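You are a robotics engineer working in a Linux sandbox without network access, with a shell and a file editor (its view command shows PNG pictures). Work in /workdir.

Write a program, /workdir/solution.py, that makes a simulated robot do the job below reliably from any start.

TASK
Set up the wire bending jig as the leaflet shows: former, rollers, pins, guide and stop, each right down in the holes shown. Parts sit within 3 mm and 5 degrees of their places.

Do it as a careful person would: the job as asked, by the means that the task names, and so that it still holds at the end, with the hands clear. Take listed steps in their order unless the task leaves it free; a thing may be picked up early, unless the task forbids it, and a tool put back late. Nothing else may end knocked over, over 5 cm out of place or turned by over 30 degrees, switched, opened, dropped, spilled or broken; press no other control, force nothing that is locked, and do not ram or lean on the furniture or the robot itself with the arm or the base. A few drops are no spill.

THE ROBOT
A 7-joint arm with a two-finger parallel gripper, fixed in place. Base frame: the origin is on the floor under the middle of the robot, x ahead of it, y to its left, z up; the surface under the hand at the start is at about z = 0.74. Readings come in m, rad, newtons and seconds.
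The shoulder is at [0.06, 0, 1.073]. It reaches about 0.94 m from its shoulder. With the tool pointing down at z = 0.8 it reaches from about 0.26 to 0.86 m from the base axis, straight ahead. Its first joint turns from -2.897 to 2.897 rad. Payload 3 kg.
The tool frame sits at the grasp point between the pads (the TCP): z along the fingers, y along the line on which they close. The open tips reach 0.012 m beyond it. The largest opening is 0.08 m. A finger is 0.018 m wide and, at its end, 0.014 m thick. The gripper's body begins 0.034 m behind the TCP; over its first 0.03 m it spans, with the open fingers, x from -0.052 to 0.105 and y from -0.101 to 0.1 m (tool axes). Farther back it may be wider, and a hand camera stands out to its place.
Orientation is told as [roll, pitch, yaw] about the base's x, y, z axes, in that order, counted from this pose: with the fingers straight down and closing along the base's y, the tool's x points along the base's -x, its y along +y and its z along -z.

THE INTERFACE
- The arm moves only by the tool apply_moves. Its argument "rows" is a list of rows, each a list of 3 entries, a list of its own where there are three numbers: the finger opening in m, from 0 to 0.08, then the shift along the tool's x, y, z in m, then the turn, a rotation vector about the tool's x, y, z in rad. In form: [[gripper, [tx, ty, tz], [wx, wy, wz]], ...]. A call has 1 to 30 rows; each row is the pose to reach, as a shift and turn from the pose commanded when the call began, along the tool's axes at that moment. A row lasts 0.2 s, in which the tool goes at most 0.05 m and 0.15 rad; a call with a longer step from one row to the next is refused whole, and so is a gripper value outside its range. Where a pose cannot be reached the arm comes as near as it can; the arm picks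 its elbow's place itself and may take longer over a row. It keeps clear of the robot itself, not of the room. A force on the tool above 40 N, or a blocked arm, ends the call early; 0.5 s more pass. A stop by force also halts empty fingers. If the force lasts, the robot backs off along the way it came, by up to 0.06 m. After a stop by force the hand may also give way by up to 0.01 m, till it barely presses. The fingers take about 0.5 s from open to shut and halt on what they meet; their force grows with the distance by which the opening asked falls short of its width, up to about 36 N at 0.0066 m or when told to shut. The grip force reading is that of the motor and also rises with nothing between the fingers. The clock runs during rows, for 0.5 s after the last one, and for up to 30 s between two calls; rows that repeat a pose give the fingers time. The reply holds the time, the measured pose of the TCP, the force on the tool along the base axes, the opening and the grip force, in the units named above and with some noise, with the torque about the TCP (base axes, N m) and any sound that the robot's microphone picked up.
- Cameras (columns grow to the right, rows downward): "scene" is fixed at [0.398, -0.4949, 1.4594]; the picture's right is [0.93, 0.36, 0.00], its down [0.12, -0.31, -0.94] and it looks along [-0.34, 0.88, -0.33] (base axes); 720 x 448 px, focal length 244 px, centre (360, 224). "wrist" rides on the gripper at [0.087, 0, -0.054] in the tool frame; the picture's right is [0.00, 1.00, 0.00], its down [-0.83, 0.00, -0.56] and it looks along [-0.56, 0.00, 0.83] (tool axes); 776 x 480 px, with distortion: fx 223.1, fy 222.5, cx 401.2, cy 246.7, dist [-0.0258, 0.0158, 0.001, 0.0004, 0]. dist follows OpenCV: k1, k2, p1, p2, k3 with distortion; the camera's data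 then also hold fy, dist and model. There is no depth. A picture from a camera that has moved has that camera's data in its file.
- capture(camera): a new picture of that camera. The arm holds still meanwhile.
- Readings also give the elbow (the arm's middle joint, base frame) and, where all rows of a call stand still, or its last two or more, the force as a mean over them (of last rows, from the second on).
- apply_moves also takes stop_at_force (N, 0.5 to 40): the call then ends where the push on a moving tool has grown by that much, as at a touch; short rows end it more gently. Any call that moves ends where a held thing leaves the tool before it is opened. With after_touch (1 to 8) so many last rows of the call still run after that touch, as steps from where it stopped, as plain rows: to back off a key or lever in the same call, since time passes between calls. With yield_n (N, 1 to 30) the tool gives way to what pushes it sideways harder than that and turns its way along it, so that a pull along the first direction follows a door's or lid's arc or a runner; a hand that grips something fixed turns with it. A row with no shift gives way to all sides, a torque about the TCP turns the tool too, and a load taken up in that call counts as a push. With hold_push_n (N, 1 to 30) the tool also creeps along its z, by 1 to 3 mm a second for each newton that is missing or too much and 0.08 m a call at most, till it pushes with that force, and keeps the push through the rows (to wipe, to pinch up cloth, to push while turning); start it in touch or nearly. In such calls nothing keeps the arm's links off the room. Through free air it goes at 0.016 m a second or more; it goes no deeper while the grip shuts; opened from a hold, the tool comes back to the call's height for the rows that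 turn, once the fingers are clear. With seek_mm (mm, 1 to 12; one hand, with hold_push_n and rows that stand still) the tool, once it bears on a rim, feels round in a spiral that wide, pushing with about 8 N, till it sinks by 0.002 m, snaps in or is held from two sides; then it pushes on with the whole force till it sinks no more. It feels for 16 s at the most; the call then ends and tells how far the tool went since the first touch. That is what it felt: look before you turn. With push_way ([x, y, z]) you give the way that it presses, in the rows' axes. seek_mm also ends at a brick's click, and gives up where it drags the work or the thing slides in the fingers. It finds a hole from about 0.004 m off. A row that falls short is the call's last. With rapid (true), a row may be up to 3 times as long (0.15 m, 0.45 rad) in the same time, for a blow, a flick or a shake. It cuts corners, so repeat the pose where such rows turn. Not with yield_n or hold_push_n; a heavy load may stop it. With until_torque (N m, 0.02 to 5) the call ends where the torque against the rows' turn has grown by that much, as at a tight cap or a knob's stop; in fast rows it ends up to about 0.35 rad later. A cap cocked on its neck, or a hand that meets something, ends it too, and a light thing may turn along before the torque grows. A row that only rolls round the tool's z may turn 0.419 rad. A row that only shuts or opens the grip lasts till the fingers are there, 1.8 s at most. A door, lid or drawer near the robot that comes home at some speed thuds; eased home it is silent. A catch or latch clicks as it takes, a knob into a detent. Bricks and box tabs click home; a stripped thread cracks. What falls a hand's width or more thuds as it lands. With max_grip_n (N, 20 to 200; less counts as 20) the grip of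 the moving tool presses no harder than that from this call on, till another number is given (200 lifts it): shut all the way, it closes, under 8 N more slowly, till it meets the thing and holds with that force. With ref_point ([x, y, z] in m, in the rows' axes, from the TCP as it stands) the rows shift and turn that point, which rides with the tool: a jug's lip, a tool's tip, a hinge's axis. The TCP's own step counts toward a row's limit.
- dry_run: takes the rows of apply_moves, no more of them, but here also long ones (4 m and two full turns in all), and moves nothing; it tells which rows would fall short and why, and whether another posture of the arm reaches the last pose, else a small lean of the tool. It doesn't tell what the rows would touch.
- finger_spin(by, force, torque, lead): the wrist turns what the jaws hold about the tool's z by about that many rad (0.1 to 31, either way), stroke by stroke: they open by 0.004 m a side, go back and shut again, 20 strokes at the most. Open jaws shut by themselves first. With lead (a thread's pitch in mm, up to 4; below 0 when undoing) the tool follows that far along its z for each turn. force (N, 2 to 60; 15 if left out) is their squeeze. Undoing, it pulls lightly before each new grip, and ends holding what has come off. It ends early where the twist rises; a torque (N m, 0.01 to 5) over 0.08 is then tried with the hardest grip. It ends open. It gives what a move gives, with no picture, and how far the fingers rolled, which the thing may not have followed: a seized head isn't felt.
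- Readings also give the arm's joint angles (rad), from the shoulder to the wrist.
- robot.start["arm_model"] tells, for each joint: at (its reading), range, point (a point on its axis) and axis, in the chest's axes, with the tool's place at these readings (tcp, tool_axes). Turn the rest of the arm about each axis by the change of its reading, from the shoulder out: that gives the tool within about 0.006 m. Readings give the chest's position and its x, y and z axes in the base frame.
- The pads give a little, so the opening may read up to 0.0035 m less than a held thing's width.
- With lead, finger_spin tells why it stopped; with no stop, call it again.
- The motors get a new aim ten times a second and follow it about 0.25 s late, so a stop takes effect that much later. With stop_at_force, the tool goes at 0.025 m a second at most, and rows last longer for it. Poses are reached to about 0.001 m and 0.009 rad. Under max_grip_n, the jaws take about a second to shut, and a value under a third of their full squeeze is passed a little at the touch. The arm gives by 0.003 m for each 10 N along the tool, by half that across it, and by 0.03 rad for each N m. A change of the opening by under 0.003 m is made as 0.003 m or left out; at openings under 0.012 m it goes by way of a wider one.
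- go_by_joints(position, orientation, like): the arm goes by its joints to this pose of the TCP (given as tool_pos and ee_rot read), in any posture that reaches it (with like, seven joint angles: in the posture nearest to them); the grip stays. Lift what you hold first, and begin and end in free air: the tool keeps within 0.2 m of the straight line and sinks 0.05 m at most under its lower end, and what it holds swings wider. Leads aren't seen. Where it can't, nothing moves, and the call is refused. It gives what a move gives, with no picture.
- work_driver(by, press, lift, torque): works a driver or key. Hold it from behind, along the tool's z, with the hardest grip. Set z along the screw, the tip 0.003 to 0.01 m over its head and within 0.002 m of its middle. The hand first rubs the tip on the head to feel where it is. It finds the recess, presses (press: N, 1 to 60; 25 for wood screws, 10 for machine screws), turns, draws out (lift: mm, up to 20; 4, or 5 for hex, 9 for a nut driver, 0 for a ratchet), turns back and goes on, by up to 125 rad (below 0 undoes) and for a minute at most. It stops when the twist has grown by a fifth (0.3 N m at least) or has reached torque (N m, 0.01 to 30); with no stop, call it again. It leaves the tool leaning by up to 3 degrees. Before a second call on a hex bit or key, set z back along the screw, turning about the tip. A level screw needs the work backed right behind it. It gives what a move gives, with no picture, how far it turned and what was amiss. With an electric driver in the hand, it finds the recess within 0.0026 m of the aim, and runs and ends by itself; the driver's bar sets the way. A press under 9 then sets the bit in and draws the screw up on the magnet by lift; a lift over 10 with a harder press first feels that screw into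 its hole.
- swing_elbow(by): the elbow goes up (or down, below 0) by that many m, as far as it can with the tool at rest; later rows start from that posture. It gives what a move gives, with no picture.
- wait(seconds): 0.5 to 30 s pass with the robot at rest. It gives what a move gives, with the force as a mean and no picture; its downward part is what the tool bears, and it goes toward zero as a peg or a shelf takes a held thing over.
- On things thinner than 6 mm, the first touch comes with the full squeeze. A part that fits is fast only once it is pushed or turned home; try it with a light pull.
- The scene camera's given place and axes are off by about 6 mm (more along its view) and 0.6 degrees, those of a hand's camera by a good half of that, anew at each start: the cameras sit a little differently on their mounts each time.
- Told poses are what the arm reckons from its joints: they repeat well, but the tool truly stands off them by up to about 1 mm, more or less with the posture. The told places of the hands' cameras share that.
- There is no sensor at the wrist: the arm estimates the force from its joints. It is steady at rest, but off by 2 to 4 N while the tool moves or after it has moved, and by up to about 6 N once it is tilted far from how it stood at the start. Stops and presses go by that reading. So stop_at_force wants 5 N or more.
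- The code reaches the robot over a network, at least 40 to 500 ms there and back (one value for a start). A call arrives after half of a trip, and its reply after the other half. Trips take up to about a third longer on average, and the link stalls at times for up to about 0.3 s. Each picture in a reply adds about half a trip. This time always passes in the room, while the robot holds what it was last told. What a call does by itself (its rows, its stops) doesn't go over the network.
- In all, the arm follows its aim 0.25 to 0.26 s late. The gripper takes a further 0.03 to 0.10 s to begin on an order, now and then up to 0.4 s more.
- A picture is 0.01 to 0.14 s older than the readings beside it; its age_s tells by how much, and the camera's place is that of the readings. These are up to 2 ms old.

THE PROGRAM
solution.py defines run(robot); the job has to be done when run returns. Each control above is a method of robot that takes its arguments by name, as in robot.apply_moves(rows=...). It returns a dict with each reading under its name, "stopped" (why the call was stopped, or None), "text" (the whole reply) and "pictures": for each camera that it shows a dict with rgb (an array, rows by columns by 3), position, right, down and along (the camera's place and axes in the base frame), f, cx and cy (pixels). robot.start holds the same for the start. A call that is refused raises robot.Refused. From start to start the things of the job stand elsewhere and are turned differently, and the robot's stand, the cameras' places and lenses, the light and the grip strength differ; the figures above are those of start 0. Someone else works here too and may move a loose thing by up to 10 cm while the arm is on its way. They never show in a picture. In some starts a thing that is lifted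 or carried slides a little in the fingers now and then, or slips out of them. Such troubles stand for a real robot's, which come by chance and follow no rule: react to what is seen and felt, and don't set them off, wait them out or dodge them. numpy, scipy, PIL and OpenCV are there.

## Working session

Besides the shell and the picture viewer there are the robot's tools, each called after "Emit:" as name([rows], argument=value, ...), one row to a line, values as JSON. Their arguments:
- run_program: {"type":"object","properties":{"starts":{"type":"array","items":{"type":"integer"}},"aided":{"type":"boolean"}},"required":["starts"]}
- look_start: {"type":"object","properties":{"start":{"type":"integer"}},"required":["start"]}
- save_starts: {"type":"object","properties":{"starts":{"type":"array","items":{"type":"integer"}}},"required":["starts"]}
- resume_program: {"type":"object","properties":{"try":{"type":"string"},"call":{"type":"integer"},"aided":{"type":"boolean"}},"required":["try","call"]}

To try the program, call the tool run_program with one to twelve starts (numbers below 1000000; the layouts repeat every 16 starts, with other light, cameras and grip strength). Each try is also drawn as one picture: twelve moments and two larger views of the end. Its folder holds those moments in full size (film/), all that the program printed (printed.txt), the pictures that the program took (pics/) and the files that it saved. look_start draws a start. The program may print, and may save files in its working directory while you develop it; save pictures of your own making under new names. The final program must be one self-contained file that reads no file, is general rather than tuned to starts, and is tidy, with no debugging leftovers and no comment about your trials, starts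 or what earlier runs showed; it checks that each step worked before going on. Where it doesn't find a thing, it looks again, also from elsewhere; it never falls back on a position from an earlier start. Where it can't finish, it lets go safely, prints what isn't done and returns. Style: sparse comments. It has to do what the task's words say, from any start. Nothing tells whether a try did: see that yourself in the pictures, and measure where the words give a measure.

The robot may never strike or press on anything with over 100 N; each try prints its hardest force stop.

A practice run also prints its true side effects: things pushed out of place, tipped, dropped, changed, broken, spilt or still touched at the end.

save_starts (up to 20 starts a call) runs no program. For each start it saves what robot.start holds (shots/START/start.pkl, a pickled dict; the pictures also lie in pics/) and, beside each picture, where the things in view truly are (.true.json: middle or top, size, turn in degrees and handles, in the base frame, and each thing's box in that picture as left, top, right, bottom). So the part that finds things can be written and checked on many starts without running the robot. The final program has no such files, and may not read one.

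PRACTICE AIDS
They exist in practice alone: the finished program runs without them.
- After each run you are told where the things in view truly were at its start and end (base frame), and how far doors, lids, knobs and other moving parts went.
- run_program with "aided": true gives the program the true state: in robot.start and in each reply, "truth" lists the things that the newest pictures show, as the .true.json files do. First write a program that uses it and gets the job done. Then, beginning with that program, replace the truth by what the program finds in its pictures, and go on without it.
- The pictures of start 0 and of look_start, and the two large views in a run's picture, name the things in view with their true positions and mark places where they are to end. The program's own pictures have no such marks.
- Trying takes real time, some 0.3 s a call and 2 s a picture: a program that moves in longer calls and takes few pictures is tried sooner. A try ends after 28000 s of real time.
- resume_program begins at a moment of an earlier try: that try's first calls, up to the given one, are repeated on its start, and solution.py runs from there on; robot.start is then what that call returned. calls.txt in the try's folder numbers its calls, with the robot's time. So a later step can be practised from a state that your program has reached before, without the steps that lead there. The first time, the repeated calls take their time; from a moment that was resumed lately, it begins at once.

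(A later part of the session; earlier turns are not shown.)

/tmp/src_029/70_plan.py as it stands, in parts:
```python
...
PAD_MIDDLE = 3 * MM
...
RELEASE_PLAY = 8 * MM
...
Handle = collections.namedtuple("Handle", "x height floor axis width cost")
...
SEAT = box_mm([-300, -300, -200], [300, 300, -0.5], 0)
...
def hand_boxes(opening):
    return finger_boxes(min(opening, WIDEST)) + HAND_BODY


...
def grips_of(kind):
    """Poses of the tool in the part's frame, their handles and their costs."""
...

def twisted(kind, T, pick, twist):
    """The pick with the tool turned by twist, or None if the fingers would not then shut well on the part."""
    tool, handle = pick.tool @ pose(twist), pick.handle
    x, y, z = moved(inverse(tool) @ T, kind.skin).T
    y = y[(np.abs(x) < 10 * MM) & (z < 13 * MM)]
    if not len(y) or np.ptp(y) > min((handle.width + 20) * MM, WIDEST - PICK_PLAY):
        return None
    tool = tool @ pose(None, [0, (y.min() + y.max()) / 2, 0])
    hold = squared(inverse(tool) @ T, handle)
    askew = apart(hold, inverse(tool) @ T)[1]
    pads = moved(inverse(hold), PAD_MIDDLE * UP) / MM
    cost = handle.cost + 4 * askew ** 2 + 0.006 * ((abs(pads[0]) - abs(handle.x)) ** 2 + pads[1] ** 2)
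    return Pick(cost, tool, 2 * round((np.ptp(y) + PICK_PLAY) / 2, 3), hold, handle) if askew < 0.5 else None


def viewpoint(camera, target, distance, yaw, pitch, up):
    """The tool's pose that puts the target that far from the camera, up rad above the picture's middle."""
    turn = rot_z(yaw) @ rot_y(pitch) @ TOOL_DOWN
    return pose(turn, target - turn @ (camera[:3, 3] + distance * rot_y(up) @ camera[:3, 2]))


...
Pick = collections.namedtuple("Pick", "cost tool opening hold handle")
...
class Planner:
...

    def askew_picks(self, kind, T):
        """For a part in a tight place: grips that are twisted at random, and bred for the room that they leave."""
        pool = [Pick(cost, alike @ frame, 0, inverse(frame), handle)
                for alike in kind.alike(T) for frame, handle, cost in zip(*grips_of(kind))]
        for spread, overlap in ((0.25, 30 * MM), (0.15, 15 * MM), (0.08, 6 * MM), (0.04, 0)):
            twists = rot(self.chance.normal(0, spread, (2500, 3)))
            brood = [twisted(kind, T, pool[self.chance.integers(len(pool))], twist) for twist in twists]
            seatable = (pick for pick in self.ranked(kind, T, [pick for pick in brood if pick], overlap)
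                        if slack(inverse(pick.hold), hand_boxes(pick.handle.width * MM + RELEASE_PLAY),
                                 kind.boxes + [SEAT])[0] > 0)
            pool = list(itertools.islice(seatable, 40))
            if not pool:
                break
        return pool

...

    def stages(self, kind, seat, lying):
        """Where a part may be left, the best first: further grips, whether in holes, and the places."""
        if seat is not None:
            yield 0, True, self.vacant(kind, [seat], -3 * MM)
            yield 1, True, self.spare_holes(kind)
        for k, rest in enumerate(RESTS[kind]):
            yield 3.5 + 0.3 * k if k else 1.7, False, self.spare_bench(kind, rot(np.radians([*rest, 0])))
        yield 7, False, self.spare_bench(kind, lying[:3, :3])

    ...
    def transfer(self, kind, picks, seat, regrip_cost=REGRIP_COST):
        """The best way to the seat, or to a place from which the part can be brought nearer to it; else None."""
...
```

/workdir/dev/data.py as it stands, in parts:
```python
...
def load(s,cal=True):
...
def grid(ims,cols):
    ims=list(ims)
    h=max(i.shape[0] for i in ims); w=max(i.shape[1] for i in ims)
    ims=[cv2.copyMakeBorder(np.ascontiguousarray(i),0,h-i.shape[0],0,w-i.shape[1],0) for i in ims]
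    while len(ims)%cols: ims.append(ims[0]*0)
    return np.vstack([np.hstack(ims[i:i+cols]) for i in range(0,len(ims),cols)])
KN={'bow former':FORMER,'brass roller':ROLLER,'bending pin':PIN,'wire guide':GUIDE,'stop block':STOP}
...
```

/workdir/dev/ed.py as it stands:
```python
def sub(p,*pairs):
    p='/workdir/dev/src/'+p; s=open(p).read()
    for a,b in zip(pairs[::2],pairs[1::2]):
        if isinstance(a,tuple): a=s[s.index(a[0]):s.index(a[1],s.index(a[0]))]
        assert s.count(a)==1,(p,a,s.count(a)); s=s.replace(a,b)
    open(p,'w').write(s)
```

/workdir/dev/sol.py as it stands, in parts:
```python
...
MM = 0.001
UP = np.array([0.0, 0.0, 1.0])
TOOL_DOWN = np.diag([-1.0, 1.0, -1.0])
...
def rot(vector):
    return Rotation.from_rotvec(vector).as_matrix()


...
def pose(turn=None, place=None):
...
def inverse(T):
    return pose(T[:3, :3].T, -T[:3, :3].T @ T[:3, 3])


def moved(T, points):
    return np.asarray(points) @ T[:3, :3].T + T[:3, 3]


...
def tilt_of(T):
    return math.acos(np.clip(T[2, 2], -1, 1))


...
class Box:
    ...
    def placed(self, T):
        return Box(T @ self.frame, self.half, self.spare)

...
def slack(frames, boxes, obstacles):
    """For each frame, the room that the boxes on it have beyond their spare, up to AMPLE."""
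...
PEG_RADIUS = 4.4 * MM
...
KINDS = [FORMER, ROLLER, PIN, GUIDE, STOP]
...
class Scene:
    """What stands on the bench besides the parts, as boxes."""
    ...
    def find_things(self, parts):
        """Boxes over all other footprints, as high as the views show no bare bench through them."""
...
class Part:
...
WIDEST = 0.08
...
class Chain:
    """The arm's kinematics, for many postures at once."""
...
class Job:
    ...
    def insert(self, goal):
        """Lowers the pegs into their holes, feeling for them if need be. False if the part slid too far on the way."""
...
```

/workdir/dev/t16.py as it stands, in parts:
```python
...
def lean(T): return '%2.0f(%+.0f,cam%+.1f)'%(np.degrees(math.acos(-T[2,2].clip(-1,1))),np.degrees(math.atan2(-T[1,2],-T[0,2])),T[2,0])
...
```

```bash
cd /workdir && python - <<'E'
import sys; sys.path.insert(0,'dev')
from ed import sub
sub('70_plan.py',
('def twisted(kind, T, pick, twist):','    x, y, z = moved'),
'''def twisted(kind, T, pick, change):
    """The pick with the tool's pose changed, or None if the fingers would not then shut well on the part."""
    tool, handle = pick.tool @ change, pick.handle
''',
'''def viewpoint(camera''','''def pinched(kind, T, pick, change):
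    """A pinch of any two opposite spots with the tool's pose changed, or None if it would not hold."""
    tool = pick.tool @ change
    points = moved(inverse(tool) @ T, kind.skin) - PAD_MIDDLE * UP
    points = points[(np.abs(points[:, ::2]) < 10 * MM).all(1)]
    if not len(points):
        return None
    sides = np.array([points[:, 1].min(), points[:, 1].max()])
    touches = np.array([points[np.abs(points[:, 1] - side) < MM, ::2].mean(0) for side in sides])
    width, off_pad = 2 * round(np.ptp(sides) / 2, 3), np.abs(touches).max()
    skew = np.linalg.norm(touches[0] - touches[1]) / max(width, MM)
    if off_pad > 7 * MM or skew > 0.35 or not 2 * PEG_RADIUS - MM < width <= WIDEST - RELEASE_PLAY:
        return None
    tool = tool @ pose(None, [0, sides.mean(), 0])
    hold = inverse(tool) @ T
    cost = 30 * np.linalg.norm(moved(hold, kind.middle)[::2]) + 50 * off_pad + skew
    return Pick(cost, tool, width + RELEASE_PLAY, hold, Handle(0, 0, 0, None, width / MM, 0))


def viewpoint(camera''',
('    def askew_picks(self, kind, T):','    def stages('),
'''    def bred(self, kind, T, pool, vary, suits):
        """Varies the picks at random and keeps the best, with less overlap allowed in each round."""
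        for spread, overlap in ((0.25, 30 * MM), (0.15, 15 * MM), (0.1, 6 * MM), (0.06, 2 * MM), (0.03, 0)):
            changes = self.chance.normal(0, spread, (2500, 6))
            brood = [vary(kind, T, pool[self.chance.integers(len(pool))], pose(turn, 20 * MM * shift))
                     for turn, shift in zip(rot(changes[:, :3]), changes[:, 3:])]
            ranked = self.ranked(kind, T, [pick for pick in brood if pick], overlap)
            pool = list(itertools.islice(filter(suits, ranked), 40))
            if not pool:
                break
        return pool

    def askew_picks(self, kind, T):
        """For a part in a tight place: grips that lie not quite square on its handles."""
        def seatable(pick):
            hand = hand_boxes(pick.handle.width * MM + RELEASE_PLAY)
            return slack(inverse(pick.hold), hand, kind.boxes + [SEAT])[0] > 0

        pool = [Pick(cost, alike @ frame, 0, inverse(frame), handle)
                for alike in kind.alike(T) for frame, handle, cost in zip(*grips_of(kind))]
        return self.bred(kind, T, pool, twisted, seatable)

    def pinches(self, kind, T):
        """For a part that no handle can be got at: any hold that will do to lift it out to the open bench."""
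        angles = self.chance.uniform([-0.3, -1.0, -math.pi], [0.3, 1.0, math.pi], (10000, 3))
        turns = Rotation.from_euler("xyz", angles).as_matrix() @ TOOL_DOWN
        spots = self.chance.choice(moved(T, kind.skin), len(turns))
        pool = [pinched(kind, T, Pick(0, pose(turn, spot), 0, None, None), np.eye(4)) for turn, spot in zip(turns, spots)]
        return self.bred(kind, T, [pick for pick in pool if pick], pinched, bool)

''')
sub('70_plan.py','    tool, handle = pick.tool @ change, pick.handle\n','    tool, handle = pick.tool @ pose(change[:3, :3]), pick.handle\n')
E
bash dev/build.sh; cat > dev/z12.py <<'E'
from data import *
from t16 import lean
poses=pickle.load(open('dev/poses.pkl','rb'))
def hard(files):
    last=None
    for f in files:
        for s,kn,T,seat,others,wa,wq in pickle.load(open(f,'rb')):
            if s!=last:
                D=load(s); vs=D['views']['survey']+D['views']['cal']; sc=Scene(D['plate'],vs); ch=Chain(D['start']); last=s
                sc.find_things([Part(KN[t['name']],poses[s,k]) for k,t in enumerate(D['parts'])])
            K={k.name:k for k in KINDS}
            yield s,sc,Planner(ch,sc,[Part(K[n],U) for n,U in others],np.random.default_rng(1)),K[kn],T,seat,wq
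if __name__=='__main__':
    ok=n=0
    for s,sc,pl,kind,T,seat,wq in hard(sys.argv[1:]):
        t0=time.time(); Q=pl.pinches(kind,T); t1=time.time()-t0; w=pl.transfer(kind,Q,None); n+=1; ok+=bool(w)
        print(n-1,s,kind.name,'t%.0f'%np.degrees(tilt_of(T)),(moved(T,kind.middle)-sc.plate[:3,3]).round(3)[:2],'r %.2f'%np.hypot(*T[:2,3]),'was',wq,'now',len(Q),'%.0fs'%t1,w and ('w%.0f'%w.pick.handle.width,lean(w.pick.tool),'c %.2f'%w.pick.cost,(moved(inverse(w.pick.hold),PAD_MIDDLE*UP)*1000).round(),'-> t%.0f'%np.degrees(tilt_of(w.goal))),flush=True)
    print(ok,n)
E
(timeout 560 python dev/z12.py /tmp/h1.pkl > /tmp/a.txt 2>&1 & timeout 560 python dev/z12.py /tmp/h2.pkl > /tmp/b.txt 2>&1; wait); cat /tmp/a.txt /tmp/b.txt | sed 's/array//'
```

```text
0 16 pin t90 [0.1  0.11] r 0.74 was False now 40 3s ('w16', ' 3(-13,cam+0.0)', 'c 1.16', ([-5., -0., -1.]), '-> t90')
1 16 stop t180 [0.12 0.39] r 0.82 was True now 40 4s ('w48', ' 2(-0,cam+0.0)', 'c 0.63', ([-1., -2., 11.]), '-> t180')
2 16 pin t90 [-0.09  0.26] r 0.57 was True now 40 3s ('w48', ' 4(-86,cam+0.1)', 'c 0.95', ([-8., -4., 10.]), '-> t90')
3 16 roller t110 [-0.03  0.15] r 0.59 was True now 40 4s ('w40', ' 8(+82,cam+0.1)', 'c 0.50', ([ 1.,  3., 17.]), '-> t90')
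4 16 pin t90 [ 0.07 -0.14] r 0.70 was False now 0 3s None
5 16 pin t90 [-0.07  0.14] r 0.58 was True now 40 3s ('w48', ' 4(+83,cam+0.1)', 'c 1.06', ([-6., -2., 11.]), '-> t90')
6 16 roller t110 [0.13 0.34] r 0.81 was True now 40 4s ('w40', ' 5(-11,cam+0.1)', 'c 0.48', ([ 1.,  3., 17.]), '-> t90')
7 18 pin t90 [0.07 0.14] r 0.73 was False now 40 3s ('w48', '13(-129,cam+0.2)', 'c 1.29', ([-6., -0., 11.]), '-> t90')
8 18 guide t180 [-0.01 -0.15] r 0.75 was False now 12 3s ('w50', '26(+129,cam+0.3)', 'c 2.60', ([-2.,  0.,  3.]), '-> t180')
9 18 pin t90 [0.07 0.14] r 0.70 was True now 40 3s ('w48', '12(-111,cam+0.2)', 'c 1.00', ([-6.,  0., 11.]), '-> t90')
10 18 pin t90 [ 0.12 -0.1 ] r 0.85 was False now 40 3s ('w48', ' 2(+160,cam-0.0)', 'c 1.08', ([-8., -1., 11.]), '-> t90')
11 20 pin t90 [-0.12  0.44] r 0.71 was True now 40 9s ('w48', ' 0(-168,cam-0.0)', 'c 0.96', ([-8., -3., 11.]), '-> t90')
12 20 pin t90 [-0.03  0.14] r 0.72 was True now 40 4s ('w48', ' 2(+111,cam-0.0)', 'c 1.27', ([-8., -4.,  9.]), '-> t90')
13 20 pin t90 [ 0.1  -0.01] r 0.84 was False now 40 4s ('w48', ' 0(-10,cam+0.0)', 'c 1.22', ([-8.,  4.,  9.]), '-> t90')
14 20 pin t90 [0.   0.14] r 0.71 was True now 40 4s ('w48', ' 5(+96,cam+0.1)', 'c 0.95', ([-8.,  4., 11.]), '-> t90')
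15 20 pin t90 [-0.12  0.35] r 0.66 was True now 40 4s ('w48', ' 0(+141,cam-0.0)', 'c 0.94', ([-8.,  2., 11.]), '-> t90')
16 20 guide t100 [-0.07  0.25] r 0.68 was True now 40 5s ('w52', ' 0(+10,cam+0.0)', 'c 0.50', ([ 0.,  3., 13.]), '-> t110')
17 20 pin t90 [0.07 0.5 ] r 0.88 was False now 0 3s None
18 20 pin t90 [ 0.11 -0.12] r 0.84 was False now 3 3s ('w14', '10(+118,cam+0.1)', 'c 2.68', ([-8.,  2., 37.]), '-> t90')
19 22 pin t90 [0.09 0.05] r 0.71 was False now 2 3s ('w48', '10(-43,cam+0.1)', 'c 1.49', ([-10.,  -5.,  10.]), '-> t90')
20 22 guide t100 [-0.14  0.32] r 0.55 was True now 40 5s ('w58', ' 0(-1,cam+0.0)', 'c 0.57', ([-4.,  4.,  6.]), '-> t110')
21 22 pin t90 [-0.09 -0.  ] r 0.54 was True now 40 5s ('w48', ' 0(-45,cam+0.0)', 'c 0.96', ([-7.,  4.,  9.]), '-> t90')
22 22 roller t110 [-0.1  -0.13] r 0.55 was True now 40 4s ('w32', ' 1(+174,cam-0.0)', 'c 0.95', ([-3., -3.,  2.]), '-> t90')
23 22 pin t90 [-0.   -0.14] r 0.65 was False now 0 2s None
24 22 pin t90 [ 0.09 -0.03] r 0.73 was False now 0 3s None
25 22 roller t110 [-0.09 -0.15] r 0.59 was True now 40 4s ('w34', '22(+87,cam+0.4)', 'c 1.13', ([-5.,  1., 10.]), '-> t90')
26 22 pin t90 [0.12 0.38] r 0.81 was False now 0 3s None
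27 22 pin t90 [ 0.01 -0.15] r 0.69 was False now 0 2s None
28 22 pin t90 [0.1  0.03] r 0.74 was True now 40 4s ('w16', ' 1(-28,cam+0.0)', 'c 1.13', ([-6., -0., -1.]), '-> t90')
29 22 roller t110 [-0.1   0.03] r 0.53 was True now 40 5s ('w50', ' 4(-96,cam-0.0)', 'c 0.88', ([-2., -2., 10.]), '-> t110')
30 22 pin t90 [0.07 0.14] r 0.68 was True now 40 4s ('w48', ' 1(+49,cam-0.0)', 'c 1.02', ([-8.,  3., 11.]), '-> t90')
25 31
0 25 guide t100 [-0.12 -0.12] r 0.62 was True now 40 4s ('w58', ' 4(+154,cam-0.1)', 'c 0.96', ([0., 8., 9.]), '-> t90')
1 25 pin t90 [-0.1  -0.01] r 0.59 was True now 40 3s ('w48', ' 1(+172,cam-0.0)', 'c 1.15', ([-7.,  1., 10.]), '-> t90')
2 25 roller t90 [0.1  0.03] r 0.78 was True now 40 4s ('w40', ' 1(-20,cam+0.0)', 'c 0.27', ([-0., -4., 17.]), '-> t90')
3 25 pin t90 [-0.01  0.38] r 0.72 was True now 40 3s ('w48', ' 1(+67,cam+0.0)', 'c 1.09', ([-9., -1., 11.]), '-> t90')
4 25 guide t90 [ 0.12 -0.12] r 0.84 was False now 0 3s None
5 25 guide t90 [ 0.16 -0.13] r 0.88 was False now 0 2s None
6 25 pin t90 [0.1  0.11] r 0.79 was True now 40 3s ('w16', ' 1(+161,cam-0.0)', 'c 1.00', ([-5., -0.,  3.]), '-> t90')
7 25 pin t90 [-0.12  0.44] r 0.62 was False now 40 3s ('w48', ' 1(-167,cam-0.0)', 'c 0.90', ([-8.,  4., 11.]), '-> t90')
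8 27 pin t90 [-0.12  0.38] r 0.52 was True now 40 3s ('w14', ' 1(+47,cam+0.0)', 'c 1.11', ([-7.,  0.,  3.]), '-> t90')
9 27 roller t72 [-0.1  -0.12] r 0.60 was True now 40 3s ('w40', ' 7(+127,cam+0.1)', 'c 1.49', ([-10.,   3.,  19.]), '-> t90')
10 27 pin t90 [-0.09 -0.14] r 0.62 was False now 40 3s ('w16', '23(+89,cam+0.4)', 'c 1.53', ([-8., -0., 30.]), '-> t90')
11 27 pin t90 [-0.11 -0.05] r 0.58 was True now 40 6s ('w14', ' 4(+31,cam+0.1)', 'c 1.05', ([-6., -0., 28.]), '-> t90')
12 27 pin t90 [0.09 0.03] r 0.74 was False now 40 5s ('w48', ' 2(-14,cam+0.0)', 'c 1.06', ([-6.,  6.,  9.]), '-> t90')
13 27 pin t90 [-0.09 -0.05] r 0.57 was False now 40 3s ('w48', ' 7(+83,cam+0.1)', 'c 1.50', ([-9., -4.,  8.]), '-> t90')
14 27 pin t90 [-0.03 -0.14] r 0.70 was False now 0 2s None
15 27 pin t90 [-0.09 -0.13] r 0.64 was False now 0 2s None
16 27 pin t90 [0.05 0.26] r 0.70 was True now 40 4s ('w48', ' 2(-90,cam+0.0)', 'c 1.02', ([-8.,  4., 12.]), '-> t90')
17 29 pin t90 [0.1  0.07] r 0.78 was False now 40 3s ('w48', '10(+171,cam-0.2)', 'c 1.13', ([-8., -5., 10.]), '-> t90')
18 29 pin t90 [0.09 0.38] r 0.80 was False now 0 2s None
19 29 pin t90 [0.06 0.14] r 0.75 was False now 0 3s None
20 29 guide t180 [-0.1  -0.05] r 0.59 was True now 40 5s ('w48', ' 1(+172,cam-0.0)', 'c 0.64', ([ 0., -1.,  4.]), '-> t180')
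21 29 pin t90 [-0.1 -0. ] r 0.58 was True now 40 5s ('w48', ' 0(+177,cam-0.0)', 'c 1.14', ([-7.,  3.,  9.]), '-> t90')
22 30 pin t90 [0.1  0.02] r 0.79 was False now 40 3s ('w16', '18(-169,cam-0.3)', 'c 1.56', ([-9.,  0.,  0.]), '-> t90')
23 30 roller t110 [-0.12 -0.11] r 0.59 was True now 40 6s ('w34', ' 2(+131,cam-0.0)', 'c 0.58', ([1., 1., 9.]), '-> t90')
24 30 pin t90 [-0.03 -0.15] r 0.70 was False now 0 2s None
25 30 pin t90 [0.11 0.52] r 0.89 was False now 40 4s ('w16', '20(-106,cam-0.3)', 'c 1.71', ([-8.,  0.,  7.]), '-> t90')
26 30 pin t90 [0.09 0.13] r 0.78 was True now 40 4s ('w48', ' 1(-149,cam-0.0)', 'c 0.78', ([-3.,  1., 11.]), '-> t90')
27 30 roller t90 [ 0.1  -0.06] r 0.78 was True now 40 4s ('w34', ' 5(-0,cam+0.1)', 'c 0.85', ([-5.,  1.,  9.]), '-> t90')
28 30 pin t90 [0.09 0.05] r 0.78 was False now 35 3s ('w48', ' 4(-95,cam-0.0)', 'c 1.35', ([-10.,  -4.,   9.]), '-> t90')
29 30 pin t90 [0.12 0.52] r 0.89 was False now 40 3s ('w48', '27(-176,cam+0.4)', 'c 1.69', ([-7.,  2., 10.]), '-> t90')
30 30 pin t90 [-0.12  0.37] r 0.64 was False now 40 3s ('w14', ' 0(-74,cam-0.0)', 'c 1.50', ([-7., -1., -5.]), '-> t90')
31 30 pin t90 [-0.1  -0.12] r 0.63 was False now 2 3s ('w48', '29(+68,cam+0.5)', 'c 1.71', ([-9.,  4., 10.]), '-> t90')
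25 32
```

```bash
cd /workdir && cat > dev/z13.py <<'E'
from z12 import *
want=set(map(int,sys.argv[2:])); ims=[]
for n,(s,sc,pl,kind,T,seat,wq) in enumerate(hard(sys.argv[1:2])):
    if n not in want: continue
    c=moved(T,kind.middle); im=np.full((400,400,3),255,np.uint8)
    for boxes,col in ((sc.blocks,(0,150,0)),(sc.leaflets,(255,0,0)),(sc.trays,(0,0,255)),(sc.things,(0,180,180)),([b for p in pl.others for b in p.boxes],(120,120,120)),([b.placed(T) for b in kind.boxes],(255,0,255))):
        for b in boxes:
            P=moved(b.frame,np.array(list(itertools.product((-1,1),repeat=3)))*b.half)
            cv2.polylines(im,[cv2.convexHull((200-(P-c)[:,1::-1]*1500).astype(np.int32))],True,col,1)
    r=[len(pl.pinches(kind,T)) for _ in range(4)]
    cv2.putText(im,'%d %s %s'%(n,kind.name,r),(5,15),0,0.5,(0,0,0),1); cv2.rectangle(im,(0,0),(399,399),(0,0,0)); ims.append(im)
cv2.imwrite(sys.argv[1]+'.png',grid(ims,4))
E
(python dev/z13.py /tmp/h1.pkl 4 17 23 24 26 27 18 19 & python dev/z13.py /tmp/h2.pkl 4 5 14 15 18 19 24 31; wait); python -c "
import cv2,numpy as np
cv2.imwrite('v/a.png',np.vstack([cv2.imread('/tmp/h%d.pkl.png'%k) for k in (1,2)]))"; grep -n -B1 -A8 "^[0-9]* 50[2-9]\.[0-9] s" runs/029_start86/calls.txt | head -30
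```

```text
265-265 499.8 s apply_moves
266:266 502.2 s apply_moves
267:267 503.9 s apply_moves
268:268 507.9 s apply_moves
269-269 511.8 s apply_moves
270-270 513.5 s apply_moves
271-271 513.7 s capture
272-272 516.2 s apply_moves
273-273 517.5 s swing_elbow
274-274 517.7 s capture
275-275 519.9 s apply_moves
276-276 521.0 s swing_elbow
```

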